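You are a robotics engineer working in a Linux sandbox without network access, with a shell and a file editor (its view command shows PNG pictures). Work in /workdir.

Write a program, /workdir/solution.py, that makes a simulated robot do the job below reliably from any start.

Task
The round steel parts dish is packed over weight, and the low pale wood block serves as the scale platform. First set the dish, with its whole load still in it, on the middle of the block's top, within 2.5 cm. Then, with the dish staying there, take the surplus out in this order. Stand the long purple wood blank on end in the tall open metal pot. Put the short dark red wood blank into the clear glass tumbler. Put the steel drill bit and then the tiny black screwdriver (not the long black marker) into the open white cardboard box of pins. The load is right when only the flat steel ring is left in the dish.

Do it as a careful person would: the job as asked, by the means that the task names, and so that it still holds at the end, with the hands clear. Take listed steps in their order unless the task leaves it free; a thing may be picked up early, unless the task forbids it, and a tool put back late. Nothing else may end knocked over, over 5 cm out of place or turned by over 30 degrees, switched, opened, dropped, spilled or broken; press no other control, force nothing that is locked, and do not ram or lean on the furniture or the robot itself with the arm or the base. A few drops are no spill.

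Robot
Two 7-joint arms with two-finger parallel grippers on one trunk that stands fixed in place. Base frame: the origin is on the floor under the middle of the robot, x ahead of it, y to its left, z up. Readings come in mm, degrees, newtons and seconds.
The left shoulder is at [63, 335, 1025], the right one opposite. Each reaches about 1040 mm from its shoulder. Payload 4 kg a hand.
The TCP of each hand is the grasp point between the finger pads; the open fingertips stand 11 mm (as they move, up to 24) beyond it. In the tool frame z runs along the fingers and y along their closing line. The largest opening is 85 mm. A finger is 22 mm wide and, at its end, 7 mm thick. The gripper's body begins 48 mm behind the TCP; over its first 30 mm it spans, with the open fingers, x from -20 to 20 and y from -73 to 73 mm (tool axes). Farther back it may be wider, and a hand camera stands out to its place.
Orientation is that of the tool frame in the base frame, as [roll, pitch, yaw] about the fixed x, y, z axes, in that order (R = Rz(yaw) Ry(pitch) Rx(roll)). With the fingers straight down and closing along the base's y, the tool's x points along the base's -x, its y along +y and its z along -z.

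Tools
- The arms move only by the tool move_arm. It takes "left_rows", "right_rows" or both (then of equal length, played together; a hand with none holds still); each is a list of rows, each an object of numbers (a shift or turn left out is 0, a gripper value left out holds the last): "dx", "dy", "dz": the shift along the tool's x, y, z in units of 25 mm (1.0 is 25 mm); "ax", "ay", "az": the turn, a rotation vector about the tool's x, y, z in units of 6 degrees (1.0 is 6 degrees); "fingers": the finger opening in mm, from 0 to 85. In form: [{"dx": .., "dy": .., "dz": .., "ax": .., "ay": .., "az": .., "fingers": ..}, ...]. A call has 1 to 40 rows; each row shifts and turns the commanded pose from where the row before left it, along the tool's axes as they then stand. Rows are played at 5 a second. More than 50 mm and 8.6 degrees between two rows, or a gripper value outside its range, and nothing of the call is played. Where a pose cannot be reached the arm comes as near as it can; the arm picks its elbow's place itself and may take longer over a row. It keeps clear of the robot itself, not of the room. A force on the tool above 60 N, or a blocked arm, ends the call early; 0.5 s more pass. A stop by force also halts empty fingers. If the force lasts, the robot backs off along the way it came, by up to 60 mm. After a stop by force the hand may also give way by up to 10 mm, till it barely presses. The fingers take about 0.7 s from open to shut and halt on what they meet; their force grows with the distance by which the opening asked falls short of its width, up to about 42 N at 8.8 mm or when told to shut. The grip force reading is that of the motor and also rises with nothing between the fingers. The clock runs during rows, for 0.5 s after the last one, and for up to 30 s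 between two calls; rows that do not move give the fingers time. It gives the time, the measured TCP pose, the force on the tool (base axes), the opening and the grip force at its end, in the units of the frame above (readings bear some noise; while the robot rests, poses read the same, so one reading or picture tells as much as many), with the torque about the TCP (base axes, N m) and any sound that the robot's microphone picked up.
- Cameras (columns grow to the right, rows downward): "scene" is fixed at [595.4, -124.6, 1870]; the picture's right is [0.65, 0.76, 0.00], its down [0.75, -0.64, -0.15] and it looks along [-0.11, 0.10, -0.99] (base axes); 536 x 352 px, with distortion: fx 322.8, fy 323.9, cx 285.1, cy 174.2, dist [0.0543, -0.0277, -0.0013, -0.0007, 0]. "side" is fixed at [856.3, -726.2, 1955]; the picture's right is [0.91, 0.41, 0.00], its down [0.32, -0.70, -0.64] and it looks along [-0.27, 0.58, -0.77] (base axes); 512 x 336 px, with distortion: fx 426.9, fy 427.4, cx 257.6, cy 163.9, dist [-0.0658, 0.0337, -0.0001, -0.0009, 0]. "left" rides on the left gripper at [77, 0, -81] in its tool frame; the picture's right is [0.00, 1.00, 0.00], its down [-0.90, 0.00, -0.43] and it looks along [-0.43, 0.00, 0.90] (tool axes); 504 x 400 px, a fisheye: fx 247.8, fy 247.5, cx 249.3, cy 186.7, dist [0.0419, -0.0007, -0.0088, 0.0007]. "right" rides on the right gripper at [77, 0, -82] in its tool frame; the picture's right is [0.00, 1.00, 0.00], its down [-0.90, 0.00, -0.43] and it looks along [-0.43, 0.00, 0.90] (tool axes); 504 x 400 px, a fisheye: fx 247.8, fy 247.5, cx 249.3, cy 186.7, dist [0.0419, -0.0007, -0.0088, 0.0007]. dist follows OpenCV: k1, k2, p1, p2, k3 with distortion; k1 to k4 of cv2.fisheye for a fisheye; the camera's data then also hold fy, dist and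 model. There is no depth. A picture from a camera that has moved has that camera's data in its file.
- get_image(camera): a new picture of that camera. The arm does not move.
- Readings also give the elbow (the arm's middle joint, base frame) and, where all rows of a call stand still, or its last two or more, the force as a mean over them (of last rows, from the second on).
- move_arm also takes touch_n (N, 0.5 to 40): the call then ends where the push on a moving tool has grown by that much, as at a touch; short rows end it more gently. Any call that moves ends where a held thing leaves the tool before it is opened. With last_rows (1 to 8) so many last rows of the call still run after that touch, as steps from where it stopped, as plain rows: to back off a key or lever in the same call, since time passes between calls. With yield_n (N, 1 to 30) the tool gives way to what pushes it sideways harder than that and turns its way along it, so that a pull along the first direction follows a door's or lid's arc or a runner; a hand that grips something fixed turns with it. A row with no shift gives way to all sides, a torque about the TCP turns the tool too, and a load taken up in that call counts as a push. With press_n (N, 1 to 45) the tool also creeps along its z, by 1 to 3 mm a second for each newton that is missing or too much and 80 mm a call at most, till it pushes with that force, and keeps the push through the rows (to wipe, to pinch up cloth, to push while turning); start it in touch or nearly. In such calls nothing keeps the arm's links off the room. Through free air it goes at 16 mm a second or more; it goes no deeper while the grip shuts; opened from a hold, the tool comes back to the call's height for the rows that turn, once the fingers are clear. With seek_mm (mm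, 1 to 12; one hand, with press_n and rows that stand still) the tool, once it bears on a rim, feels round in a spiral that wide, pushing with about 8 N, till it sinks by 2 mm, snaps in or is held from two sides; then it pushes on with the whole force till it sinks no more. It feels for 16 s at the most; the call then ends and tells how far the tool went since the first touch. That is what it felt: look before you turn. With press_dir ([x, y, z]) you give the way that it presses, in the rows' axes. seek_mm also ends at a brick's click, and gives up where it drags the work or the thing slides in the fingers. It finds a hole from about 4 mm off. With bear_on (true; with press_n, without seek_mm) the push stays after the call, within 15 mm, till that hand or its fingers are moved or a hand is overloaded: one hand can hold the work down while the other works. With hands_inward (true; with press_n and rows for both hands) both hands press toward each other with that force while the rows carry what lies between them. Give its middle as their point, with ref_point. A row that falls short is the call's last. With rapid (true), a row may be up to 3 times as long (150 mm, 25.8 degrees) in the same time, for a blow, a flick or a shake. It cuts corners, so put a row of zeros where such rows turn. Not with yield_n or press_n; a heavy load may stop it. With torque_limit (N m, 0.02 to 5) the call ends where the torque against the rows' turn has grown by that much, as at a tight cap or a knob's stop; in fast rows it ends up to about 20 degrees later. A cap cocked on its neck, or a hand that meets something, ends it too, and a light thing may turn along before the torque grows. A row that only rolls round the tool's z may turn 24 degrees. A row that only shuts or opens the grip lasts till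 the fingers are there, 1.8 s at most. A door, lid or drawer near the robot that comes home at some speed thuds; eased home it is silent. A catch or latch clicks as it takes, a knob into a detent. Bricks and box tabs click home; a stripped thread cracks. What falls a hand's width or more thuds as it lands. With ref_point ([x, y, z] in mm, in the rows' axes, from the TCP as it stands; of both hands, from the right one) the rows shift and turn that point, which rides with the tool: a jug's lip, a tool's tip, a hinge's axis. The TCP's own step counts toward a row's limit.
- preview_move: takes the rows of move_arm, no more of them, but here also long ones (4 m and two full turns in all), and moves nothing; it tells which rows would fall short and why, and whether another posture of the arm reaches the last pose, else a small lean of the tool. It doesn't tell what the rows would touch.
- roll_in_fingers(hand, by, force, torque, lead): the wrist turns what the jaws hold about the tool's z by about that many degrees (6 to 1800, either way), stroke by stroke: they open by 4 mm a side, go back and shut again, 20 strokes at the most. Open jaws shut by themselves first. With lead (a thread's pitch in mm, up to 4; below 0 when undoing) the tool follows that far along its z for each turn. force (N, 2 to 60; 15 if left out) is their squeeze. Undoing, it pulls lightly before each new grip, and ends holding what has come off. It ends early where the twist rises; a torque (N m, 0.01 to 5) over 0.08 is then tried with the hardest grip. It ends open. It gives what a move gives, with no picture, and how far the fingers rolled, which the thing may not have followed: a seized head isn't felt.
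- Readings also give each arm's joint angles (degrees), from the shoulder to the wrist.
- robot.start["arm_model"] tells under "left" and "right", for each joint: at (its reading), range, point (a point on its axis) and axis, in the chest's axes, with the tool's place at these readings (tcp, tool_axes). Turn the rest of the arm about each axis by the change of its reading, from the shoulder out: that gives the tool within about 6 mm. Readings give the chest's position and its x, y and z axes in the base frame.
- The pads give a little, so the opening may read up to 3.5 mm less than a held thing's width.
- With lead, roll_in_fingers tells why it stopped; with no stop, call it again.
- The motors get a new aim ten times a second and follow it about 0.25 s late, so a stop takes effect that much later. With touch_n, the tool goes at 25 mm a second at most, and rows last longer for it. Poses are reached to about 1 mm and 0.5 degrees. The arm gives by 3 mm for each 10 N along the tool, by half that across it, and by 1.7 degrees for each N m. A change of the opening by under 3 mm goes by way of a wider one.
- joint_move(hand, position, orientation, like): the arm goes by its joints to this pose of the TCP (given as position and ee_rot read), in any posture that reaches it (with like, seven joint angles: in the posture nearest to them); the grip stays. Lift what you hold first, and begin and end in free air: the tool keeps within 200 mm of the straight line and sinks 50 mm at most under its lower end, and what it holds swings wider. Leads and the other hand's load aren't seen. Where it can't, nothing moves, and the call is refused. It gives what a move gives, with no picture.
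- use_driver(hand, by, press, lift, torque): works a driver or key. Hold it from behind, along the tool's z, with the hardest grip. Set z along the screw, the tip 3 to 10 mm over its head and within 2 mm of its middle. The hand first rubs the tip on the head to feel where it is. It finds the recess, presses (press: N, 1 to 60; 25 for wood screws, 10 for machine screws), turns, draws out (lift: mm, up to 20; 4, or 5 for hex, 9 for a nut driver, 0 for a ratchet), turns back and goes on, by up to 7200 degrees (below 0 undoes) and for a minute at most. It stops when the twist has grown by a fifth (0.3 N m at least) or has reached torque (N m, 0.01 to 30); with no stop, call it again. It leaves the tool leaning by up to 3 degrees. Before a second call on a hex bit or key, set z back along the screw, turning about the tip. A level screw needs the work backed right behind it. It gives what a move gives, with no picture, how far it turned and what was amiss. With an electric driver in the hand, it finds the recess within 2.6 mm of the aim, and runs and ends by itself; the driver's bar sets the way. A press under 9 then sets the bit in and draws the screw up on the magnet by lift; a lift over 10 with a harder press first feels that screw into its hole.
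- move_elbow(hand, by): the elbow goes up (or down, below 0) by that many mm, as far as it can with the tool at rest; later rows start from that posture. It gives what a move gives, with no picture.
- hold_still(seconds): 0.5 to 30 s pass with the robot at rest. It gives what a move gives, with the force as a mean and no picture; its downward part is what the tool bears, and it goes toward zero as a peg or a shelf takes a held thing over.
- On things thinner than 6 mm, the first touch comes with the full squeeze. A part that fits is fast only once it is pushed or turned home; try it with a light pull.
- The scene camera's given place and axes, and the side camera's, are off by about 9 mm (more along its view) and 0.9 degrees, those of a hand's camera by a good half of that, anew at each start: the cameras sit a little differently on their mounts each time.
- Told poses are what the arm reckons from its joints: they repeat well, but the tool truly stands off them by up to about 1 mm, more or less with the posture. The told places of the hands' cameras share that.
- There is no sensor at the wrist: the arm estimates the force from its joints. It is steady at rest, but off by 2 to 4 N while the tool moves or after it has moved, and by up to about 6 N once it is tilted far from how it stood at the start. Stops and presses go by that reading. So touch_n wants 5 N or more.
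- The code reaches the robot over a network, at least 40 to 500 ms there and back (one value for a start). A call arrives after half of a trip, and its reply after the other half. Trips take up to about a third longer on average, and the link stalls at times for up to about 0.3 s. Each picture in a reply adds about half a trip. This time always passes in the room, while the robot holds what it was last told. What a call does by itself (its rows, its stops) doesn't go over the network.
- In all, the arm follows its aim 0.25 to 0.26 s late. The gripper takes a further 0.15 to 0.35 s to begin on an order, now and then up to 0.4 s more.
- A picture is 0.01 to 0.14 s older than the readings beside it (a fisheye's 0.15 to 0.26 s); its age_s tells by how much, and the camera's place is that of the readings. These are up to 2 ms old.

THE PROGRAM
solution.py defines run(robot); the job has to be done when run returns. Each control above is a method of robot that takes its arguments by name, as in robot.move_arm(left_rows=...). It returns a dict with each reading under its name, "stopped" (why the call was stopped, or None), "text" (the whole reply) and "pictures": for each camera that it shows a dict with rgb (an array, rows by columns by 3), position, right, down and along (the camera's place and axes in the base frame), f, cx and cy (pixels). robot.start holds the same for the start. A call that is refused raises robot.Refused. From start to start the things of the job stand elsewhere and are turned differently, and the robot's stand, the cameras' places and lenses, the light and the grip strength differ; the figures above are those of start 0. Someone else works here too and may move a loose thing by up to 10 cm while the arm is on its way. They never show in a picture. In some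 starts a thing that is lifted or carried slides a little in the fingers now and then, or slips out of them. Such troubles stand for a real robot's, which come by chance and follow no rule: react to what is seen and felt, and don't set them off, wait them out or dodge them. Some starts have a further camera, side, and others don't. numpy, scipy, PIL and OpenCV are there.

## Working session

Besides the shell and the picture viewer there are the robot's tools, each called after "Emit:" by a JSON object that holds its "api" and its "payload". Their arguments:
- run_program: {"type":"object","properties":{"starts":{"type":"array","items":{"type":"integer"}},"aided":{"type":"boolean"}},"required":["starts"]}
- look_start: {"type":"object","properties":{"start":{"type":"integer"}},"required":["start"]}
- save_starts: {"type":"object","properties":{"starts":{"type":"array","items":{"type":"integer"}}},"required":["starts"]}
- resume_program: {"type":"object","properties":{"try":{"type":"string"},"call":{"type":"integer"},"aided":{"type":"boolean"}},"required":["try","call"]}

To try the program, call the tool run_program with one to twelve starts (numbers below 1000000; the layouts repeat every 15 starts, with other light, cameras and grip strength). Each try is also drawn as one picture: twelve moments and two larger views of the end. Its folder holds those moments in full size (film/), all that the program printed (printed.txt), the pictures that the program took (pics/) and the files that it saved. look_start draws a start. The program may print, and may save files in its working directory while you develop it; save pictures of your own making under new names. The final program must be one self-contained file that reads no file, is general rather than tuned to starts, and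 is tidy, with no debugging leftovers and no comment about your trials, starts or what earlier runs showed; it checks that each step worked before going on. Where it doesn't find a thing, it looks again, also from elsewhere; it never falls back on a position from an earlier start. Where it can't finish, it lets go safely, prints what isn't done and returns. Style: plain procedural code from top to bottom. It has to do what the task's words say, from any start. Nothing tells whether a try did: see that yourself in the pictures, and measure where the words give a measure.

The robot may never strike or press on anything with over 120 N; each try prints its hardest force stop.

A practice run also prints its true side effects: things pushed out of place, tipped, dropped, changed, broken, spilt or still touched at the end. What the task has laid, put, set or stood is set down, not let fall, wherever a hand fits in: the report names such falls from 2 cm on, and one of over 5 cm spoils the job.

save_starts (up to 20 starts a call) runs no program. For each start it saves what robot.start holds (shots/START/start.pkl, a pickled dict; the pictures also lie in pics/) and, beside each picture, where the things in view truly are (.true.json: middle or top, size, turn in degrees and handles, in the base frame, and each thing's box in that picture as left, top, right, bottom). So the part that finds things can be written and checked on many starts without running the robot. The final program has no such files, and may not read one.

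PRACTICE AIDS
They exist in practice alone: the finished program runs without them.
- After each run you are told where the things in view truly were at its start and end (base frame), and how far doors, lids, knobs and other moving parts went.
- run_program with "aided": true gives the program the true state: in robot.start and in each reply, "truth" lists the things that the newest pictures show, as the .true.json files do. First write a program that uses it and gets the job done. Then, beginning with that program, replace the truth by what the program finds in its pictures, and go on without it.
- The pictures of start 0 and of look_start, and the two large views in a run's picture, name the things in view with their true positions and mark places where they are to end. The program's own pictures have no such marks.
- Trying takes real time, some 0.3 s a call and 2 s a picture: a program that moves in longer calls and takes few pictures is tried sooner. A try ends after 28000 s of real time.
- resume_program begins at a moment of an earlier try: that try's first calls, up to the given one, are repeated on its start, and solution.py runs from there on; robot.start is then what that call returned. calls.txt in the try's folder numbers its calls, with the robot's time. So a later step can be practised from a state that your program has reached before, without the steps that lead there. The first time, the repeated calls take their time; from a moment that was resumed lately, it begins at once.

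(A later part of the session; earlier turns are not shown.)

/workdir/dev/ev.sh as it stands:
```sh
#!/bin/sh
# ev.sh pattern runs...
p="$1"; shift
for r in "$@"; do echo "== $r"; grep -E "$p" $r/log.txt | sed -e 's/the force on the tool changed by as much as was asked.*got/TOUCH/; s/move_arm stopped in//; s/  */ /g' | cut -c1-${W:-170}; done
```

Emit:
{"api": "run_program", "payload": {"starts": [16,17,18,19,20,21], "aided": true}}

```text
start 16: the program ran to its end; ended at 517 s after 327 calls; force stops 0; side effects: none; picture: runs/012_start16/film.png
truly, at the start (base frame, mm): steel parts dish middle [612.0, 170.0, 921.0], turned -90.0 degrees; low wood block middle [646.0, -51.0, 922.0], turned 99.0 degrees; purple wood blank middle [612.0, 169.0, 936.0], turned -90.0 degrees; tin pot middle [829.0, 223.0, 950.0], turned 80.0 degrees; red hardwood blank middle [642.0, 177.0, 924.0], turned -91.0 degrees; tumbler middle [583.0, -301.0, 946.0], turned -175.0 degrees; 20 mm Forstner bit middle [606.0, 148.0, 922.0], turned -109.0 degrees; box of panel pins middle [463.0, 202.0, 926.0], turned -77.0 degrees; mini screwdriver middle [612.0, 207.0, 918.0], turned -87.0 degrees; wax tin lid middle [582.0, 400.0, 931.0], turned -90.0 degrees
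truly, at the end (base frame, mm): steel parts dish middle [646.0, -52.0, 966.0], turned -87.0 degrees; low wood block middle [646.0, -51.0, 922.0], turned 100.0 degrees; purple wood blank middle [829.0, 222.0, 967.0], turned -53.0 degrees; tin pot middle [829.0, 223.0, 950.0], turned 80.0 degrees; red hardwood blank middle [588.0, -302.0, 940.0], turned 0.0 degrees; tumbler middle [583.0, -301.0, 946.0], turned -175.0 degrees; 20 mm Forstner bit middle [476.0, 204.0, 911.0], turned -174.0 degrees; box of panel pins middle [463.0, 202.0, 926.0], turned -77.0 degrees; mini screwdriver middle [435.0, 197.0, 908.0], turned -168.0 degrees; black marker middle [546.0, -482.0, 906.0], turned -167.0 degrees; wax tin lid middle [582.0, 400.0, 931.0], turned -90.0 degrees; black marker cap middle [532.0, -424.0, 907.0], turned -167.0 degrees; wax tin middle [582.0, 400.0, 916.0], turned -90.0 degrees; cotton rag middle [595.0, 608.0, 901.0], its own corners [[482.0, 697.0, 901.0], [504.0, 501.0, 901.0], [701.0, 522.0, 901.0], [680.0, 718.0, 901.0]], 100% lying open
truly, parts that move: right finish cupboard door turns from 0 (shut) to 108 (open) degrees: 0 at the start, 0 to 0 on the way, 0 at the end; top tool unit drawer slides from 0 (shut) to 475 (open) mm: 0 at the start, 0 to 0 on the way, 0 at the end
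Done: only the ring is left in the dish on the block.

start 17: the program ran to its end; ended at 560 s after 368 calls; force stops 0; side effects: none; picture: runs/012_start17/film.png
truly, at the start (base frame, mm): steel parts dish middle [612.0, 120.0, 921.0], turned -90.0 degrees; low wood block middle [674.0, -199.0, 922.0], turned 174.0 degrees; purple wood blank middle [612.0, 119.0, 936.0], turned -90.0 degrees; tin pot middle [873.0, -188.0, 950.0], turned 22.0 degrees; red hardwood blank middle [642.0, 127.0, 924.0], turned -91.0 degrees; tumbler middle [517.0, -235.0, 946.0], turned -103.0 degrees; 20 mm Forstner bit middle [606.0, 98.0, 922.0], turned -109.0 degrees; box of panel pins middle [472.0, -101.0, 926.0], turned 4.0 degrees; mini screwdriver middle [612.0, 157.0, 918.0], turned -87.0 degrees; opener plate middle [612.0, 120.0, 915.0], turned -91.0 degrees; wax tin lid middle [582.0, 350.0, 931.0], turned -90.0 degrees; wax tin middle [582.0, 350.0, 916.0], turned -90.0 degrees
truly, at the end (base frame, mm): steel parts dish middle [676.0, -200.0, 966.0], turned -91.0 degrees; low wood block middle [674.0, -199.0, 922.0], turned 174.0 degrees; purple wood blank middle [873.0, -186.0, 967.0], turned 126.0 degrees; tin pot middle [873.0, -188.0, 950.0], turned 22.0 degrees; red hardwood blank middle [592.0, -240.0, 910.0], turned -3.0 degrees; tumbler middle [517.0, -235.0, 946.0], turned -103.0 degrees; 20 mm Forstner bit middle [670.0, -221.0, 967.0], turned -109.0 degrees; box of panel pins middle [472.0, -101.0, 926.0], turned 4.0 degrees; mini screwdriver middle [677.0, -163.0, 963.0], turned -89.0 degrees; black marker cap middle [532.0, -474.0, 907.0], turned -167.0 degrees; black marker middle [546.0, -532.0, 906.0], turned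 -167.0 degrees; wax tin lid middle [582.0, 350.0, 931.0], turned -90.0 degrees; cotton rag middle [595.0, 558.0, 901.0], its own corners [[482.0, 647.0, 901.0], [504.0, 451.0, 901.0], [701.0, 472.0, 901.0], [680.0, 668.0, 901.0]], 100% lying open; wax tin middle [582.0, 350.0, 916.0], turned -90.0 degrees
truly, parts that move: top tool unit drawer slides from 0 (shut) to 475 (open) mm: 0 at the start, 0 to 0 on the way, 0 at the end
Not done: red to tumbler; bit to box; screwdriver to box

start 18: the program ran to its end; ended at 494 s after 313 calls; force stops 0; side effects: none; picture: runs/012_start18/film.png
truly, at the start (base frame, mm): steel parts dish middle [662.0, 120.0, 921.0], turned -90.0 degrees; low wood block middle [672.0, -270.0, 922.0], turned 139.0 degrees; purple wood blank middle [662.0, 119.0, 936.0], turned -90.0 degrees; tin pot middle [938.0, -80.0, 950.0], turned 67.0 degrees; red hardwood blank middle [692.0, 127.0, 924.0], turned -91.0 degrees; tumbler middle [521.0, -194.0, 946.0], turned 8.0 degrees; 20 mm Forstner bit middle [656.0, 98.0, 922.0], turned -109.0 degrees; box of panel pins middle [732.0, -90.0, 926.0], turned -51.0 degrees; mini screwdriver middle [662.0, 157.0, 918.0], turned -87.0 degrees; cotton rag middle [645.0, 558.0, 901.0], its own corners [[532.0, 647.0, 901.0], [554.0, 451.0, 901.0], [751.0, 472.0, 901.0], [730.0, 668.0, 901.0]], 100% lying open
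truly, at the end (base frame, mm): steel parts dish middle [670.0, -271.0, 966.0], turned -86.0 degrees; low wood block middle [672.0, -270.0, 922.0], turned 139.0 degrees; purple wood blank middle [939.0, -79.0, 967.0], turned 35.0 degrees; tin pot middle [938.0, -80.0, 950.0], turned 67.0 degrees; red hardwood blank middle [527.0, -190.0, 941.0], turned -150.0 degrees; tumbler middle [521.0, -194.0, 946.0], turned 8.0 degrees; 20 mm Forstner bit middle [746.0, -74.0, 911.0], turned 48.0 degrees; box of panel pins middle [733.0, -89.0, 926.0], turned -51.0 degrees; mini screwdriver middle [713.0, -109.0, 908.0], turned 39.0 degrees; black marker cap middle [582.0, -474.0, 907.0], turned -167.0 degrees; black marker middle [596.0, -533.0, 906.0], turned -167.0 degrees; wax tin lid middle [632.0, 350.0, 931.0], turned -90.0 degrees; cotton rag middle [645.0, 558.0, 901.0], its own corners [[532.0, 647.0, 901.0], [554.0, 451.0, 901.0], [751.0, 472.0, 901.0], [730.0, 668.0, 901.0]], 100% lying open; wax tin middle [632.0, 350.0, 916.0], turned -90.0 degrees; opener plate middle [673.0, -290.0, 960.0], turned -86.0 degrees
truly, parts that move: right finish cupboard door turns from 0 (shut) to 108 (open) degrees: 0 at the start, 0 to 0 on the way, 0 at the end; top tool unit drawer slides from 0 (shut) to 475 (open) mm: 0 at the start, 0 to 0 on the way, 0 at the end
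Done: only the ring is left in the dish on the block.

start 19: the program ran to its end; ended at 293 s after 223 calls; force stops 0; side effects: none; picture: runs/012_start19/film.png
truly, at the start (base frame, mm): steel parts dish middle [662.0, 170.0, 921.0], turned -90.0 degrees; low wood block middle [616.0, -8.0, 922.0], turned 158.0 degrees; purple wood blank middle [662.0, 169.0, 936.0], turned -90.0 degrees; tin pot middle [943.0, 31.0, 950.0], turned -147.0 degrees; red hardwood blank middle [692.0, 177.0, 924.0], turned -91.0 degrees; tumbler middle [543.0, -249.0, 946.0], turned -124.0 degrees; 20 mm Forstner bit middle [656.0, 148.0, 922.0], turned -109.0 degrees; box of panel pins middle [509.0, 202.0, 926.0], turned 77.0 degrees; mini screwdriver middle [662.0, 207.0, 918.0], turned -87.0 degrees; opener plate middle [662.0, 170.0, 915.0], turned -91.0 degrees
truly, at the end (base frame, mm): steel parts dish middle [614.0, -8.0, 966.0], turned -86.0 degrees; low wood block middle [616.0, -8.0, 922.0], turned 158.0 degrees; purple wood blank middle [854.0, 21.0, 910.0], turned 116.0 degrees; tin pot middle [943.0, 31.0, 950.0], turned -147.0 degrees; red hardwood blank middle [643.0, 3.0, 969.0], turned -86.0 degrees; tumbler middle [543.0, -249.0, 946.0], turned -124.0 degrees; 20 mm Forstner bit middle [610.0, -30.0, 967.0], turned -105.0 degrees; box of panel pins middle [509.0, 202.0, 926.0], turned 77.0 degrees; mini screwdriver middle [611.0, 29.0, 964.0], turned -81.0 degrees; black marker middle [596.0, -483.0, 906.0], turned -167.0 degrees; black marker cap middle [582.0, -424.0, 907.0], turned -167.0 degrees; wax tin lid middle [632.0, 400.0, 931.0], turned -90.0 degrees; wax tin middle [632.0, 400.0, 916.0], turned -90.0 degrees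; cotton rag middle [645.0, 608.0, 901.0], its own corners [[532.0, 697.0, 901.0], [554.0, 501.0, 901.0], [751.0, 522.0, 901.0], [730.0, 718.0, 901.0]], 100% lying open
truly, parts that move: top tool unit drawer slides from 0 (shut) to 475 (open) mm: 0 at the start, 0 to 0 on the way, 0 at the end
Not done: purple to pot; red to tumbler; bit to box; screwdriver to box

start 20: the program ran to its end; ended at 570 s after 381 calls; force stops 0; side effects: none; picture: runs/012_start20/film.png
truly, at the start (base frame, mm): steel parts dish middle [612.0, 120.0, 921.0], turned -90.0 degrees; low wood block middle [491.0, -180.0, 922.0], turned 89.0 degrees; purple wood blank middle [612.0, 119.0, 936.0], turned -90.0 degrees; tin pot middle [896.0, 82.0, 950.0], turned -166.0 degrees; red hardwood blank middle [642.0, 127.0, 924.0], turned -91.0 degrees; tumbler middle [677.0, -228.0, 946.0], turned 2.0 degrees; 20 mm Forstner bit middle [606.0, 98.0, 922.0], turned -109.0 degrees; box of panel pins middle [549.0, -59.0, 926.0], turned 67.0 degrees; mini screwdriver middle [612.0, 157.0, 918.0], turned -87.0 degrees; opener plate middle [612.0, 120.0, 915.0], turned -91.0 degrees; wax tin lid middle [582.0, 350.0, 931.0], turned -90.0 degrees; wax tin middle [582.0, 350.0, 916.0], turned -90.0 degrees
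truly, at the end (base frame, mm): steel parts dish middle [489.0, -179.0, 966.0], turned -92.0 degrees; low wood block middle [491.0, -180.0, 922.0], turned 89.0 degrees; purple wood blank middle [899.0, 82.0, 967.0], turned -177.0 degrees; tin pot middle [896.0, 82.0, 950.0], turned -166.0 degrees; red hardwood blank middle [679.0, -222.0, 940.0], turned 59.0 degrees; tumbler middle [677.0, -228.0, 946.0], turned 2.0 degrees; 20 mm Forstner bit middle [544.0, -64.0, 911.0], turned -5.0 degrees; box of panel pins middle [549.0, -59.0, 926.0], turned 67.0 degrees; mini screwdriver middle [598.0, -117.0, 905.0], turned -26.0 degrees; black marker cap middle [532.0, -474.0, 907.0], turned -167.0 degrees; black marker middle [546.0, -532.0, 906.0], turned -167.0 degrees; wax tin lid middle [582.0, 350.0, 931.0], turned -90.0 degrees; cotton rag middle [595.0, 558.0, 901.0], its own corners [[482.0, 647.0, 901.0], [504.0, 451.0, 901.0], [701.0, 472.0, 901.0], [680.0, 668.0, 901.0]], 100% lying open; wax tin middle [582.0, 350.0, 916.0], turned -90.0 degrees; opener plate middle [489.0, -180.0, 960.0], turned -93.0 degrees
truly, parts that move: right finish cupboard door turns from 0 (shut) to 108 (open) degrees: 0 at the start, 0 to 0 on the way, 0 at the end; top tool unit drawer slides from 0 (shut) to 475 (open) mm: 0 at the start, 0 to 0 on the way, 0 at the end
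Not done: screwdriver to box

start 21: the program ran to its end; ended at 473 s after 335 calls; force stops 0; side effects: none; picture: runs/012_start21/film.png
truly, at the start (base frame, mm): steel parts dish middle [662.0, 170.0, 921.0], turned -90.0 degrees; low wood block middle [551.0, -130.0, 922.0], turned 126.0 degrees; purple wood blank middle [662.0, 169.0, 936.0], turned -90.0 degrees; tin pot middle [845.0, -130.0, 950.0], turned 117.0 degrees; red hardwood blank middle [692.0, 177.0, 924.0], turned -91.0 degrees; tumbler middle [518.0, -318.0, 946.0], turned -161.0 degrees; 20 mm Forstner bit middle [656.0, 148.0, 922.0], turned -109.0 degrees; box of panel pins middle [629.0, 33.0, 926.0], turned 10.0 degrees; mini screwdriver middle [662.0, 207.0, 918.0], turned -87.0 degrees; opener plate middle [662.0, 170.0, 915.0], turned -91.0 degrees
truly, at the end (base frame, mm): steel parts dish middle [549.0, -130.0, 966.0], turned -86.0 degrees; low wood block middle [551.0, -130.0, 922.0], turned 126.0 degrees; purple wood blank middle [845.0, -130.0, 967.0], turned 109.0 degrees; tin pot middle [845.0, -130.0, 950.0], turned 117.0 degrees; red hardwood blank middle [517.0, -317.0, 922.0], turned -88.0 degrees; tumbler middle [518.0, -318.0, 946.0], turned -161.0 degrees; 20 mm Forstner bit middle [635.0, 36.0, 911.0], turned -66.0 degrees; box of panel pins middle [629.0, 33.0, 926.0], turned 10.0 degrees; mini screwdriver middle [628.0, 36.0, 922.0], turned 109.0 degrees; black marker middle [596.0, -482.0, 906.0], turned -167.0 degrees; black marker cap middle [582.0, -424.0, 907.0], turned -167.0 degrees; wax tin lid middle [632.0, 400.0, 931.0], turned -90.0 degrees; wax tin middle [632.0, 400.0, 916.0], turned -90.0 degrees; cotton rag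 middle [645.0, 608.0, 901.0], its own corners [[532.0, 697.0, 901.0], [554.0, 501.0, 901.0], [751.0, 522.0, 901.0], [729.0, 718.0, 901.0]], 100% lying open
truly, parts that move: right finish cupboard door turns from 0 (shut) to 108 (open) degrees: 0 at the start, 0 to 0 on the way, 0 at the end; top tool unit drawer slides from 0 (shut) to 475 (open) mm: 0 at the start, 0 to 0 on the way, 0 at the end
Done: only the ring is left in the dish on the block.
```

```bash
cd /workdir; W=165 dev/ev.sh 'FAULT|DROPPED|OFFSET|!!|\?\?|NONE|FAILED|False|swing|Trace|SOUND|pick [a-z]* (left|right)' runs/012_start16 runs/012_start17 runs/012_start19 | cut -c1-165
```

```text
== runs/012_start16
 27.6 c20 FAULT stale box [ 32.3 -62.9 0. ]
 61.4 c38 pick dish right cost 19.2 w22 tilt 20>20 yaw 0.0
 61.4 c38 FAULT dish none
 103.8 c67 is_missing box 20 ??
 103.8 c67 shows_elsewhere box !!
 103.8 c67 pick purple NONE
 134.3 c85 pick purple right cost 2.6 w38 tilt 27>60 yaw None
 134.3 c85 FAULT purple drop
 139.8 c87 DROPPED at [ 661.2 107.3 1034.2]
 148.8 c93 has_arrived purple False true [727. 61. 910.] tilt 180 goal [829. 223. 950.]
 188.9 c121 pick purple left cost 2.3 w38 tilt 29>60 yaw None
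 254.9 c157 pick red right cost 6.4 w36 tilt 36>5 yaw None
 254.9 c157 FAULT red aside
 265.7 c162 put_aside !!
 272.8 c166 has_arrived red False true [601. 171. 911.] tilt 90 goal [ 583. -301. 946.]
 311.0 c192 pick red right cost 3.0 w36 tilt 49>10 yaw None
 371.0 c228 pick bit left cost 3.6 w24 tilt 15>3 yaw None
 371.0 c228 FAULT bit offset
 377.3 c232 OFFSET 7.730525464554607
 426.3 c266 pick screwdriver left cost 8.0 w17 tilt 15>15 yaw None
 426.3 c266 FAULT screwdriver aside
 437.0 c271 put_aside !!
 442.0 c275 has_arrived screwdriver False true [611. 169. 905.] tilt 90 goal [463. 202. 926.]
 474.2 c301 pick screwdriver left cost 8.0 w22 tilt 15>15 yaw None
== runs/012_start17
 28.8 c20 FAULT stale tumbler [94.2 13.1 0. ]
 55.2 c33 is_missing tumbler 20 ??
 55.2 c33 shows_elsewhere tumbler !!
 55.2 c33 pick dish NONE
 89.1 c51 pick dish right cost 18.3 w22 tilt 20>20 yaw 0.0
 89.1 c51 FAULT dish none
 144.5 c85 pick purple right cost 1.8 w38 tilt 27>60 yaw None
 144.5 c85 FAULT purple aside
 156.6 c90 put_aside !!
 164.2 c94 has_arrived purple False true [613. 118. 911.] tilt 90 goal [ 873. -188. 950.]
 201.2 c120 pick purple right cost 1.8 w38 tilt 30>60 yaw None
 261.5 c154 pick red right cost 7.0 w30 tilt 30>15 yaw None
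 261.5 c154 FAULT red drop
 267.2 c156 DROPPED at [ 568.6 -268.5 1045.2]
 275.8 c162 has_arrived red False true [ 592. -240. 910.] tilt 180 goal [ 517. -235. 946.]
 296.4 c178 pick red NONE
 316.4 c194 pick red NONE
 337.1 c210 pick red NONE
 358.7 c226 pick red NONE
 422.8 c270 find red NOT FOUND !!
 427.9 c274 has_arrived red False true [ 592. -240. 910.] tilt 180 goal [ 517. -235. 946.]
 447.7 c290 pick red NONE
 468.5 c306 pick red NONE
 556.0 c366 pick red NONE
 556.0 c366 do_step red False =========
== runs/012_start19
 25.3 c20 FAULT stale tumbler [ 66.9 -13.5 0. ]
 51.5 c33 is_missing tumbler 20 ??
 51.5 c33 shows_elsewhere tumbler !!
 51.5 c33 pick dish NONE
 83.7 c51 pick dish right cost 20.3 w22 tilt 20>20 yaw 0.0
 83.7 c51 FAULT dish none
 131.9 c85 pick purple right cost 3.0 w38 tilt 29>60 yaw None
 131.9 c85 FAULT purple drop
 139.3 c87 DROPPED at [ 892.9 -60.5 1038.9]
 146.5 c93 has_arrived purple False true [854. 21. 910.] tilt 0 goal [943. 31. 950.]
 163.3 c109 pick purple NONE
 180.5 c125 pick purple NONE
 198.7 c141 pick purple NONE
 215.5 c157 pick purple NONE
 233.3 c173 pick purple NONE
 251.2 c189 pick purple NONE
 269.3 c205 pick purple NONE
 287.7 c221 pick purple NONE
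 287.7 c221 do_step purple False =========
```

```bash
cd /workdir && W=175 dev/ev.sh '.' runs/012_start19 | awk '$1>139 && $1<182' | cut -c1-175; W=175 dev/ev.sh '.' runs/012_start17 | awk '$1>276 && $1<318 || $1>358 && $1<425'| cut -c1-150; W=165 dev/ev.sh 'FAULT|DROPPED|OFFSET|!!|\?\?|NONE|FAILED|False|swing|Trace|SOUND' runs/012_start18 runs/012_start20 runs/012_start21 | cut -c1-130
```

```text
 139.3 c87 INHAND purple [-148. -78.2 117.1] tilt 0 w 40.0 ['do_step:purple', 'set_fingers:right']
 139.3 c87 set_fingers 40 -> 40.0
 139.3 c87 DROPPED at [ 892.9 -60.5 1038.9]
 140.3 c88 INHAND purple [-148.6 -91.3 108.1] tilt 0 w 40.0 ['do_step:purple']
 142.0 c89 set_fingers 0 -> 0.0
 146.5 c93 find_outline v23 pot at [943. 33. 950.] yaw 0 pitch 0 err [0.4 1.5 0. ] fit 0.49
 146.5 c93 colour_patch purple 0
 146.5 c93 has_arrived purple False true [854. 21. 910.] tilt 0 goal [943. 31. 950.]
 154.7 c101 find_blank v25 purple at [854. 24. 913.] yaw 115 pitch -2 err [-0.2 2.9 2.6] fit 0.86
 163.3 c109 find_blank v27 purple at [853. 23. 911.] yaw 116 pitch 0 err [-0.6 1.5 0.5] fit 0.95
 163.3 c109 pick purple NONE
 171.9 c117 find_blank v29 purple at [853. 22. 912.] yaw 116 pitch -1 err [-0.7 1.2 1.6] fit 1.00
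 180.5 c125 find_blank v31 purple at [854. 23. 911.] yaw 116 pitch -0 err [-0.3 1.7 0.8] fit 1.08
 180.5 c125 pick purple NONE
 284.9 c170 find_blank v41 red at [ 589. -239. 912.] yaw 177 pitch -1 err [-3.4 1. 1.6] fit 0.72
 296.4 c178 find_blank v43 red at [ 590. -242. 909.] yaw 177 pitch 0 err [-1.8 -1.6 -1.2] fit 0.69
 296.4 c178 pick red NONE
 306.3 c186 find_blank v45 red at [ 590. -241. 910.] yaw 178 pitch 0 err [-2. -1.3 -0.2] fit 0.50
 316.4 c194 find_blank v47 red at [ 591. -243. 910.] yaw 172 pitch -3 err [-1.2 -3.3 0.3] fit 0.70
 316.4 c194 pick red NONE
 358.7 c226 find_blank v55 red at [ 580. -235. 917.] yaw 173 pitch 5 err [-11.9 5.1 7.3] fit 0.47
 358.7 c226 pick red NONE
 369.3 c234 find_blank v57 red at [ 588. -239. 911.] yaw 178 pitch 0 err [-4.1 1.4 1.2] fit 0.33
 379.5 c242 find_outline v59 dish at [ 675. -199. 966.] yaw 0 pitch 0 err [-1.2 1.1 0. ] fit 0.47
 379.5 c242 find_blank v59 red at [0. 0. 0.] yaw 0 pitch 0 err [-592. 240. -910.] fit 0.00
 379.5 c242 find_outline v59 bit at [ 669. -221. 966.] yaw -32 pitch 0 err [-1. 0.2 -0.5] fit 0.21
 379.5 c242 find_outline v59 screwdriver at [ 675. -162. 964.] yaw 2 pitch 0 err [-1.7 0.6 0.5] fit 0.24
 379.5 c242 find_outline v59 bit at [ 669. -221. 966.] yaw -32 pitch 0 err [-1. 0.2 -0.5] fit 0.21
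 379.5 c242 find_outline v59 screwdriver at [ 675. -162. 964.] yaw 2 pitch 0 err [-1.7 0.6 0.5] fit 0.24
 411.2 c262 survey 2
 411.2 c262 find_blank v63 red at [ 589. -242. 913.] yaw 177 pitch 1 err [-2.6 -1.8 2.8] fit 0.60
 422.8 c270 find_blank v65 red at [ 602. -225. 915.] yaw -94 pitch 5 err [10.4 15.1 5.5] fit 0.36
 422.8 c270 find red NOT FOUND !!
== runs/012_start18
 28.2 c20 FAULT stale tumbler [16.5 69.3 0. ]
 56.2 c33 is_missing tumbler 20 ??
 56.2 c33 shows_elsewhere tumbler !!
 56.2 c33 pick dish NONE
 92.6 c51 FAULT dish none
 144.4 c85 FAULT purple aside
 156.5 c90 put_aside !!
 164.2 c94 has_arrived purple False true [661. 120. 911.] tilt 90 goal [938. -80. 950.]
 257.1 c154 FAULT red drop
 264.1 c156 SOUND heard: thud
 264.1 c156 DROPPED at [ 551. -264.6 1063.7]
 271.9 c162 has_arrived red False true [ 629. -191. 911.] tilt 90 goal [ 521. -194. 946.]
 358.6 c222 FAULT bit offset
 367.0 c226 OFFSET -7.26481765726683
 409.5 c256 FAULT screwdriver aside
 412.1 c260 swing right [647.4 116.4 986.4] ['do_step:screwdriver', 'put_aside', 'travel:right']
 412.1 c262 travel FAILED right [647.4 116.4 986.4] [ 14.3 46.9 30.6 21.3 -24.3 114.3 15. ] want (array([ 37.7, 69.8, 40. , 0. , -
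 422.9 c265 put_aside !!
 428.0 c269 has_arrived screwdriver False true [ 661. -234. 964.] tilt 90 goal [733. -89. 926.]
== runs/012_start20
 28.1 c20 FAULT stale box [-60.8 3.2 0. ]
 51.0 c33 is_missing box 20 ??
 59.9 c38 is_missing box 20 ??
 59.9 c38 shows_elsewhere box !!
 59.9 c38 FAULT dish none
 111.3 c72 FAULT purple drop
 118.3 c74 DROPPED at [ 744.5 -50. 1031. ]
 126.7 c80 has_arrived purple False true [831. -58. 910.] tilt 180 goal [896. 82. 950.]
 224.3 c140 FAULT red aside
 236.3 c145 put_aside !!
 242.9 c149 has_arrived red False true [611. 120. 910.] tilt 0 goal [ 677. -228. 946.]
 338.7 c209 FAULT bit offset
 345.7 c213 OFFSET 10.464190628392576
 389.1 c243 FAULT screwdriver drop
 395.0 c245 SOUND heard: thud
 395.0 c245 DROPPED at [ 597.6 -118.3 1049.9]
 402.8 c251 has_arrived screwdriver False true [ 598. -117. 905.] tilt 90 goal [549. -59. 926.]
 422.2 c267 pick screwdriver NONE
 442.5 c283 pick screwdriver NONE
 462.9 c299 pick screwdriver NONE
 483.6 c315 pick screwdriver NONE
 504.3 c331 pick screwdriver NONE
 524.1 c347 pick screwdriver NONE
 545.1 c363 pick screwdriver NONE
 565.0 c379 pick screwdriver NONE
 565.0 c379 do_step screwdriver False =========
== runs/012_start21
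 24.4 c20 FAULT stale tumbler [57.1 16.4 0. ]
 53.7 c33 is_missing tumbler 20 ??
 53.7 c33 shows_elsewhere tumbler !!
 53.7 c33 pick dish NONE
 82.8 c51 FAULT dish none
 130.1 c85 FAULT purple aside
 141.2 c90 put_aside !!
 148.1 c94 has_arrived purple False true [659. 171. 911.] tilt 90 goal [ 845. -130. 950.]
 241.4 c158 FAULT red aside
 243.2 c162 swing right [661.3 147.8 988.8] ['do_step:red', 'put_aside', 'travel:right']
 253.3 c167 put_aside !!
 260.6 c171 swing right [ 468.3 -284.9 1047.9] ['do_step:red', 'has_arrived:red', 'inspect:tumbler', 'travel:right']
 264.6 c175 has_arrived red False true [661. 174. 910.] tilt 0 goal [ 518. -318. 946.]
 346.1 c235 FAULT bit offset
 351.0 c239 OFFSET -8.422237557950524
 395.9 c275 FAULT screwdriver drop
 399.9 c277 SOUND heard: thud
 399.9 c277 DROPPED at [ 556.1 71.3 1031.6]
 406.7 c283 has_arrived screwdriver False true [505. 7. 905.] tilt 90 goal [629. 33. 926.]
```

```bash
cd /workdir && ls . dev src runs | head -120 && wc -l src/*.py && cat src/a_head.py src/b_geom.py src/c_move.py
```

```text
.:
dev
pics
runs
shots
solution.py
src
start0
viz

dev:
build.sh
cal0.npy
cam.py
collect.py
dump.py
ev.sh
fault.sh
faults.py
idx.py
index.pkl
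lib0.py
mont.py
off.py
p1.py
p10.py
p11.py
p12.py
p2.py
p3.py
p4.py
p5.py
p6.py
p7.py
p8.py
p9.py
q1.py
q10.py
q11.py
q11s.py
q12.py
q13.py
q14.py
q15.py
q16.py
q17.py
q2.py
q3.py
q4.py
q5.py
q6.py
q7.py
q8.py
q9.py
sheet.py
sheet2.py
show.py
showz.py
slides.py
src_v1
src_v2
t1.py
t2.py
t3.py
t4.py
t5.py
t6.py
truecal.pkl
wrap.py

runs:
002_start0
003_start0
004_start0
005_start0
006_start16
006_start17
006_start18
006_start19
006_start20
006_start21
007_start22
007_start23
007_start24
007_start25
007_start26
007_start27
007_start28
007_start29
007_start30
008_start0
009_start31
009_start32
009_start33
009_start34
009_start35
009_start36
009_start37
009_start38
009_start39
009_start40
009_start41
009_start43
010_start44
010_start45
010_start46
010_start47
010_start48
010_start49
011_start50
011_start51
011_start52
011_start53
011_start54
011_start55
011_start56
011_start57
011_start58
011_start59
011_start60
   58 src/a_head.py
  106 src/b_geom.py
  125 src/c_move.py
  118 src/d_shape.py
  100 src/e_view.py
  169 src/f_find.py
  137 src/g_plan.py
  173 src/h_see.py
  220 src/i_job.py
 1206 total
"""Sets the loaded parts dish on the wood block, then sorts its surplus into pot, tumbler and pin box.

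Lengths are in mm and angles in degrees, in the robot's base frame. A pose is a 4 x 4 matrix, and most
helpers take whole stacks of poses. A thing's pose is that of its middle, with x along its length.
The dict `cell` holds the robot, its readings and what has been seen.
"""
import cv2
import numpy as np
from scipy.spatial.transform import Rotation

HANDS = ("right", "left")
UP = np.array([0.0, 0.0, 1.0])
BENCH = 900.0
BENCH_AREA = (400, -600), (1020, 500)

UPRIGHTS = ("dish", "block", "pot", "tumbler", "box")
VESSELS = ("pot", "tumbler", "box")
BLANKS = ("purple", "red")
RODS = ("bit", "screwdriver")
ROUND = ("dish", "pot", "tumbler", "ring")

# Half sizes; for vessels also the depth of the hollow and how the wall flares.
HALF = {"dish": (75, 75, 21), "block": (38, 38, 22.5), "pot": (36, 36, 50), "tumbler": (40, 40, 46),
        "box": (53, 34, 26), "purple": (63.5, 10.4, 10.8), "red": (28, 11.1, 11.2),
        "bit": (45.5, 5, 7.5), "screwdriver": (44, 4.5, 4.5), "ring": (19, 19, 1)}
DEPTH = {"dish": 28, "pot": 96, "tumbler": 80, "box": 48}
FLARE = {"dish": 0.4, "tumbler": 0.06}

# Where a top edge shows in pictures, as half sizes.
RIM = {"dish": (75.3, 75.3, 19.5), "block": (38.2, 38.2, 22), "pot": (35.6, 35.6, 48.3), "tumbler": (39, 39, 45.5),
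       "box": (49.5, 31.5, 28), "ring": (18.5, 18.5, 1)}
# One side of a rod's outline, as straight pieces: start, end and number of points.
PROFILE = {"bit": [((-22, 4.7), (44, 4.7), 12), ((-45, 1), (-45, 8), 3), ((-44, 10), (-33, 10), 5),
                   ((-31, 9), (-31, 6), 2), ((45.5, 3), (45.5, 1), 2)],
           "screwdriver": [((-41, 4.4), (0, 4.2), 12), ((-44, 0.5), (-44, 2.5), 2), ((6, 1.5), (42, 1.5), 10)]}
# Tone against the bench (log brightness, red/green, green/blue) and its spread.
TONE = {"dish": ((-0.3, -0.13, -0.37), (2.0, 0.3, 0.15)), "block": ((0.23, -0.03, -0.15), (0.35, 0.15, 0.08)),
        "pot": ((-1.0, -0.16, -0.35), (0.7, 0.25, 0.17)), "tumbler": ((0.0, -0.01, -0.03), (0.45, 0.15, 0.1)),
        "box": ((-0.65, -0.17, -0.35), (0.55, 0.2, 0.15)), "ring": ((0.0, -0.25, -0.5), (2.0, 0.2, 0.15)),
        "bit": ((0.1, -0.18, -0.4), (1.2, 0.25, 0.2)), "screwdriver": ((-1.2, -0.2, -0.42), (0.7, 0.25, 0.2))}
# The tone of grey, and the direction in which each blank's tone lies from it.
GREY = (0.0, -0.13, -0.33)
HUE = {"purple": -43, "red": 13}

JOBS = {"dish": "block", "purple": "pot", "red": "tumbler", "bit": "box", "screwdriver": "box"}
LOAD = ("purple", "red", "bit", "screwdriver", "ring")
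# Grips to choose from: places along the part, leans of the tool, openings, and the fingertips' height over its underside.
GRIPS = {"purple": ((-48, -40, -30), (30, 40, 50), (38, 30), 3.0), "red": ((-19, -14, -8), (30, 40, 50, 60), (36, 30), 2.0),
         "bit": ((-8, 0, 8), (-40, -28, -15, 0, 15, 28, 40), (24, 18), 3.3),
         "screwdriver": ((-14, -22), (-40, -28, -15, 0, 15, 28, 40), (22, 17), 1.7)}
# The finger opening while a thing is held, and the one that lets it go.
HELD = {"dish": (0.8, 9), "purple": (17, 26), "red": (17, 26), "bit": (5.5, 13), "screwdriver": (5, 11)}
RELEASE = {"dish": 24, "purple": 34, "red": 28, "bit": 17, "screwdriver": 17}
# The fit from which a thing counts as found in a search, and as confirmed in a close picture.
FOUND = {"dish": 0.17, "block": 0.15, "pot": 0.23, "tumbler": 0.15, "box": 0.15, "purple": 0.4, "red": 0.4,
         "bit": 0.14, "screwdriver": 0.12, "ring": 0.1}
CONFIRMED = {"dish": 0.28, "block": 0.29, "pot": 0.47, "tumbler": 0.36, "box": 0.38, "purple": 0.3, "red": 0.35,
             "bit": 0.13, "screwdriver": 0.2}


# ---------------------------------------------------------------- geometry

def unit(v):
    return v / (np.linalg.norm(v, axis=-1, keepdims=True) + 1e-9)


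def dot(a, b):
    return np.sum(a * b, axis=-1)


def vec(x=0.0, y=0.0, z=0.0):
    return np.stack(np.broadcast_arrays(x, y, z), -1).astype(float)


def grid(*values):
    """Every combination of the values, one flat array for each."""
    return [g.ravel() for g in np.meshgrid(*values, indexing="ij")]


def shift(v):
    pose = np.tile(np.eye(4), np.shape(v)[:-1] + (1, 1))
    pose[..., :3, 3] = v
    return pose


def spin(rotation_vector):
    v = np.asarray(rotation_vector, float)
    pose = shift(v * 0)
    pose[..., :3, :3] = Rotation.from_rotvec(v.reshape(-1, 3), degrees=True).as_matrix().reshape(v.shape + (3,))
    return pose


def standing(p):
    """Upright poses from x, y, z and yaw."""
    return shift(p[..., :3]) @ spin(vec(z=p[..., 3]))


def place_of(pose):
    return pose[..., :3, 3]


def heading(v):
    return np.degrees(np.arctan2(v[..., 1], v[..., 0]))


def apply(pose, points):
    return points @ np.swapaxes(pose[..., :3, :3], -1, -2) + pose[..., None, :3, 3]


def turn_between(a, b):
    return Rotation.from_matrix(a[:3, :3].T @ b[:3, :3]).as_rotvec(degrees=True)


def pointing(azimuth, tilt, roll=0.0):
    """Tool leaning by tilt from straight down towards azimuth; at roll 0 its camera is on the upper side."""
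    return spin(vec(z=azimuth)) @ spin(vec(y=-np.asarray(tilt))) @ spin(vec(x=180)) @ spin(vec(z=roll))


def line(a, b, step, turn=8.0):
    """Evenly spaced poses after a, up to b."""
    rotation, way = turn_between(a, b), place_of(b) - place_of(a)
    count = max(1, int(np.ceil(max(np.linalg.norm(way) / step, np.linalg.norm(rotation) / turn))))
    part = np.arange(1, count + 1)[:, None] / count
    return shift(way * part) @ a @ spin(rotation * part)


# ---------------------------------------------------------------- reach

def angle_about(a, b, axis):
    return np.degrees(np.arctan2(dot(np.cross(a, b), axis), dot(a, b)))


def posture(cell, hand, poses):
    """Easiest elbow-up joint angles for each pose, and their strain (infinite when out of reach)."""
    model = cell["arms"][hand]
    points = np.array(model["point"] + [model["tcp"]]) + cell["now"]["chest position"]
    upper, fore, tool = np.linalg.norm(np.diff(points[1::2], axis=0), axis=1)
    side = 1.0 if hand == "left" else -1.0
    along, across = poses[..., None, :3, 2], poses[..., None, :3, 1]
    reach = place_of(poses)[..., None, :] - tool * along - points[1]
    span = np.linalg.norm(reach, axis=-1, keepdims=True)
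    swivel = np.tile([-40.0, -20.0, 0.0, 20.0, 40.0], 2)
    branch = np.repeat([1.0, -1.0], 5)
    level = unit(np.cross(UP, reach))
    hinge = level * np.cos(np.radians(swivel))[:, None] + np.cross(unit(reach), level) * np.sin(np.radians(swivel))[:, None]
    cosine = np.clip((upper ** 2 + span ** 2 - fore ** 2) / (2 * upper * span), -1, 1)
    arm = unit(reach) * cosine + np.cross(unit(reach), hinge) * np.sqrt(1 - cosine ** 2)
    forearm = unit(reach - upper * arm)
    wrist = unit(np.cross(forearm, along)) * branch[:, None]
    ahead = np.where(dot(arm, reach * [1, 1, 0]) < 0, -1.0, 1.0)[..., None]
    shoulder = unit(np.cross(UP, arm)) * ahead
    joints = np.stack([side * angle_about(vec(y=1), shoulder, -UP), angle_about(UP, arm, shoulder),
                       side * angle_about(shoulder, hinge, arm), angle_about(arm, forearm, hinge),
                       side * angle_about(hinge, wrist, forearm), angle_about(forearm, along, wrist),
                       side * angle_about(-wrist, across, along)], -1)
    limits = np.array(model["range"])
    spare = np.minimum(joints - limits[:, 0], limits[:, 1] - joints) - [0, 0, 0, 10, 0, 0, 0] * (joints < 60)
    spare = spare[..., 3:] / [1.0, 2.0, 0.7, 2.0]
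    strain = np.sum(np.clip(1 - spare / 35, 0, None) ** 2, -1) * 4 + (swivel / 45) ** 2 + (joints[..., 4] / 130) ** 2
    strain += np.clip(1 - np.abs(joints[..., 5]) / 20, 0, None) + (branch < 0) * 0.5
    elbow_out = side * (points[1][1] + upper * arm[..., 1])
    strain[(spare.min(-1) < 6) | (elbow_out > 560)] = np.inf
    best = strain.argmin(-1)[..., None]
    return np.take_along_axis(joints, best[..., None], -2)[..., 0, :], np.take_along_axis(strain, best, -1)[..., 0]


# ---------------------------------------------------------------- moving

def act(cell, control, **arguments):
    """Calls one of the robot's controls and keeps its readings; a refusal counts as a stop."""
    try:
        reply = getattr(cell["robot"], control)(**arguments)
    except cell["robot"].Refused as refusal:
        return {"stopped": f"refused: {refusal}"}
    cell["now"].update(reply)
    return reply


def tool(cell, hand):
    pose = shift(np.array(cell["now"][hand + "_position"], float))
    pose[:3, :3] = Rotation.from_euler("xyz", cell["now"][hand + "_ee_rot"], degrees=True).as_matrix()
    return pose


def opening(cell, hand):
    return cell["now"][hand + "_gripper_width"]


def rows_for(start, poses):
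    rows = []
    for pose in poses:
        values = np.r_[(place_of(pose) - place_of(start)) @ start[:3, :3] / 25, turn_between(start, pose) / 6]
        rows.append(dict(zip(("dx", "dy", "dz", "ax", "ay", "az"), values.tolist())))
        start = pose
    return rows


def follow(cell, hand, poses, fingers=None, touch=None):
    """Moves through the poses; gives the reason if the move was cut short."""
    options = {} if touch is None else {"touch_n": touch}
    for first in range(0, len(poses), 40):
        rows = rows_for(poses[first - 1] if first else tool(cell, hand), poses[first:first + 40])
        if fingers is not None:
            rows[0]["fingers"] = float(fingers)
        stopped = act(cell, "move_arm", **{hand + "_rows": rows}, **options)["stopped"]
        if stopped:
            return stopped
    return None


def set_fingers(cell, hand, width):
    act(cell, "move_arm", **{hand + "_rows": [{"fingers": float(width)}, {}]})


def reachable(cell, hand, poses):
    picked = poses[::-1][::len(poses) // 40 + 1][::-1]
    reply = act(cell, "preview_move", **{hand + "_rows": rows_for(tool(cell, hand), picked)})
    return "text" in reply and "fall short" not in reply["text"]


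def raised(pose, by):
    return shift(UP * by) @ pose


def sweep(a, b, axis, twist, step):
    """Poses from a to b that swing the tool's axis the short way, and twist about it by about the given angle."""
    first, last = a[:3, :3] @ axis, b[:3, :3] @ axis
    swing = unit(np.cross(first, last)) * np.degrees(np.arccos(np.clip(first @ last, -1, 1)))
    roll = turn_between(spin(swing) @ a, b) @ axis
    roll += 360 * round((twist - roll) / 360)
    way = place_of(b) - place_of(a)
    count = int(np.hypot(np.linalg.norm(way) / step, np.hypot(np.linalg.norm(swing), roll) / min(8, step / 4))) + 1
    part = np.convolve(np.ones(count), np.ones(3)).cumsum()[:, None] / (3 * count)
    return shift(place_of(a) + way * part) @ spin(swing * part) @ shift(-place_of(a)) @ a @ spin(axis * roll * part)


def route(cell, hand, goal, twist):
    """A path to the goal that rises just enough to pass over everything."""
    start, balls = tool(cell, hand), tool_balls(cell, hand)
    axis, step = (cell["hold"][:3, 2], 18) if cell["held"] == "dish" else (UP, 28 if cell["held"] else 45)
    for level in min(start[2, 3], goal[2, 3]) + np.arange(0, 200, 15):
        a, b = (raised(end, max(level - end[2, 3], 0)) for end in (start, goal))
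        across = sweep(a, b, axis, twist, step)
        if clearance(obstacles(cell), across, balls).min() > 18 and lowest(across, balls).min() > BENCH + 55:
            break
    return np.concatenate([line(start, a, step), across, line(b, goal, step), [goal]])


def swing(cell, hand, goal):
    """Goes by the joints to high above the goal, into the easiest posture."""
    balls, start = tool_balls(cell, hand), tool(cell, hand)
    lifted, high = (raised(end, max(BENCH + 200 - lowest(end, balls), 0)) for end in (start, goal))
    follow(cell, hand, line(start, lifted, 30))
    act(cell, "joint_move", hand=hand, position=place_of(high).tolist(), like=posture(cell, hand, high)[0].tolist(),
        orientation=Rotation.from_matrix(high[:3, :3]).as_euler("xyz", degrees=True).tolist())


def travel(cell, hand, goal, then=(), fingers=None):
    """Brings the tool to the goal, in a posture from which it can go on through the further poses."""
    other = HANDS[1 - HANDS.index(hand)]
    if cell["busy"] == other:
        park(cell, other)
    cell["busy"] = hand
    level = cell["held"] == "dish"
    for attempt in range(2):
        wrist = (posture(cell, hand, goal)[0][6] - cell["now"][hand + "_joint angles"][6]) * (1 if hand == "left" else -1)
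        for twist in (0,) if level else (wrist, 0):
            path = route(cell, hand, goal, twist)
            if reachable(cell, hand, np.array([*path, *then])):
                return not follow(cell, hand, path, fingers)
        if attempt or level:
            return False
        swing(cell, hand, goal)


def park(cell, hand):
    side = 1 if hand == "left" else -1
    cell["busy"] = None
    travel(cell, hand, shift(vec(440, side * 500, 1200)) @ pointing(side * 10, 10), fingers=85)
    cell["busy"] = None


def unwind_wrists(cell):
    """Rolls both tools half round, so that their cameras are on the far side."""
    rows = {}
    for hand in HANDS:
        sign = 1.0 if hand == "left" else -1.0
        rows[hand + "_rows"] = [{"az": -sign * cell["now"][hand + "_joint angles"][6] / 48, "fingers": 85.0}] * 8
    act(cell, "move_arm", **rows)
```

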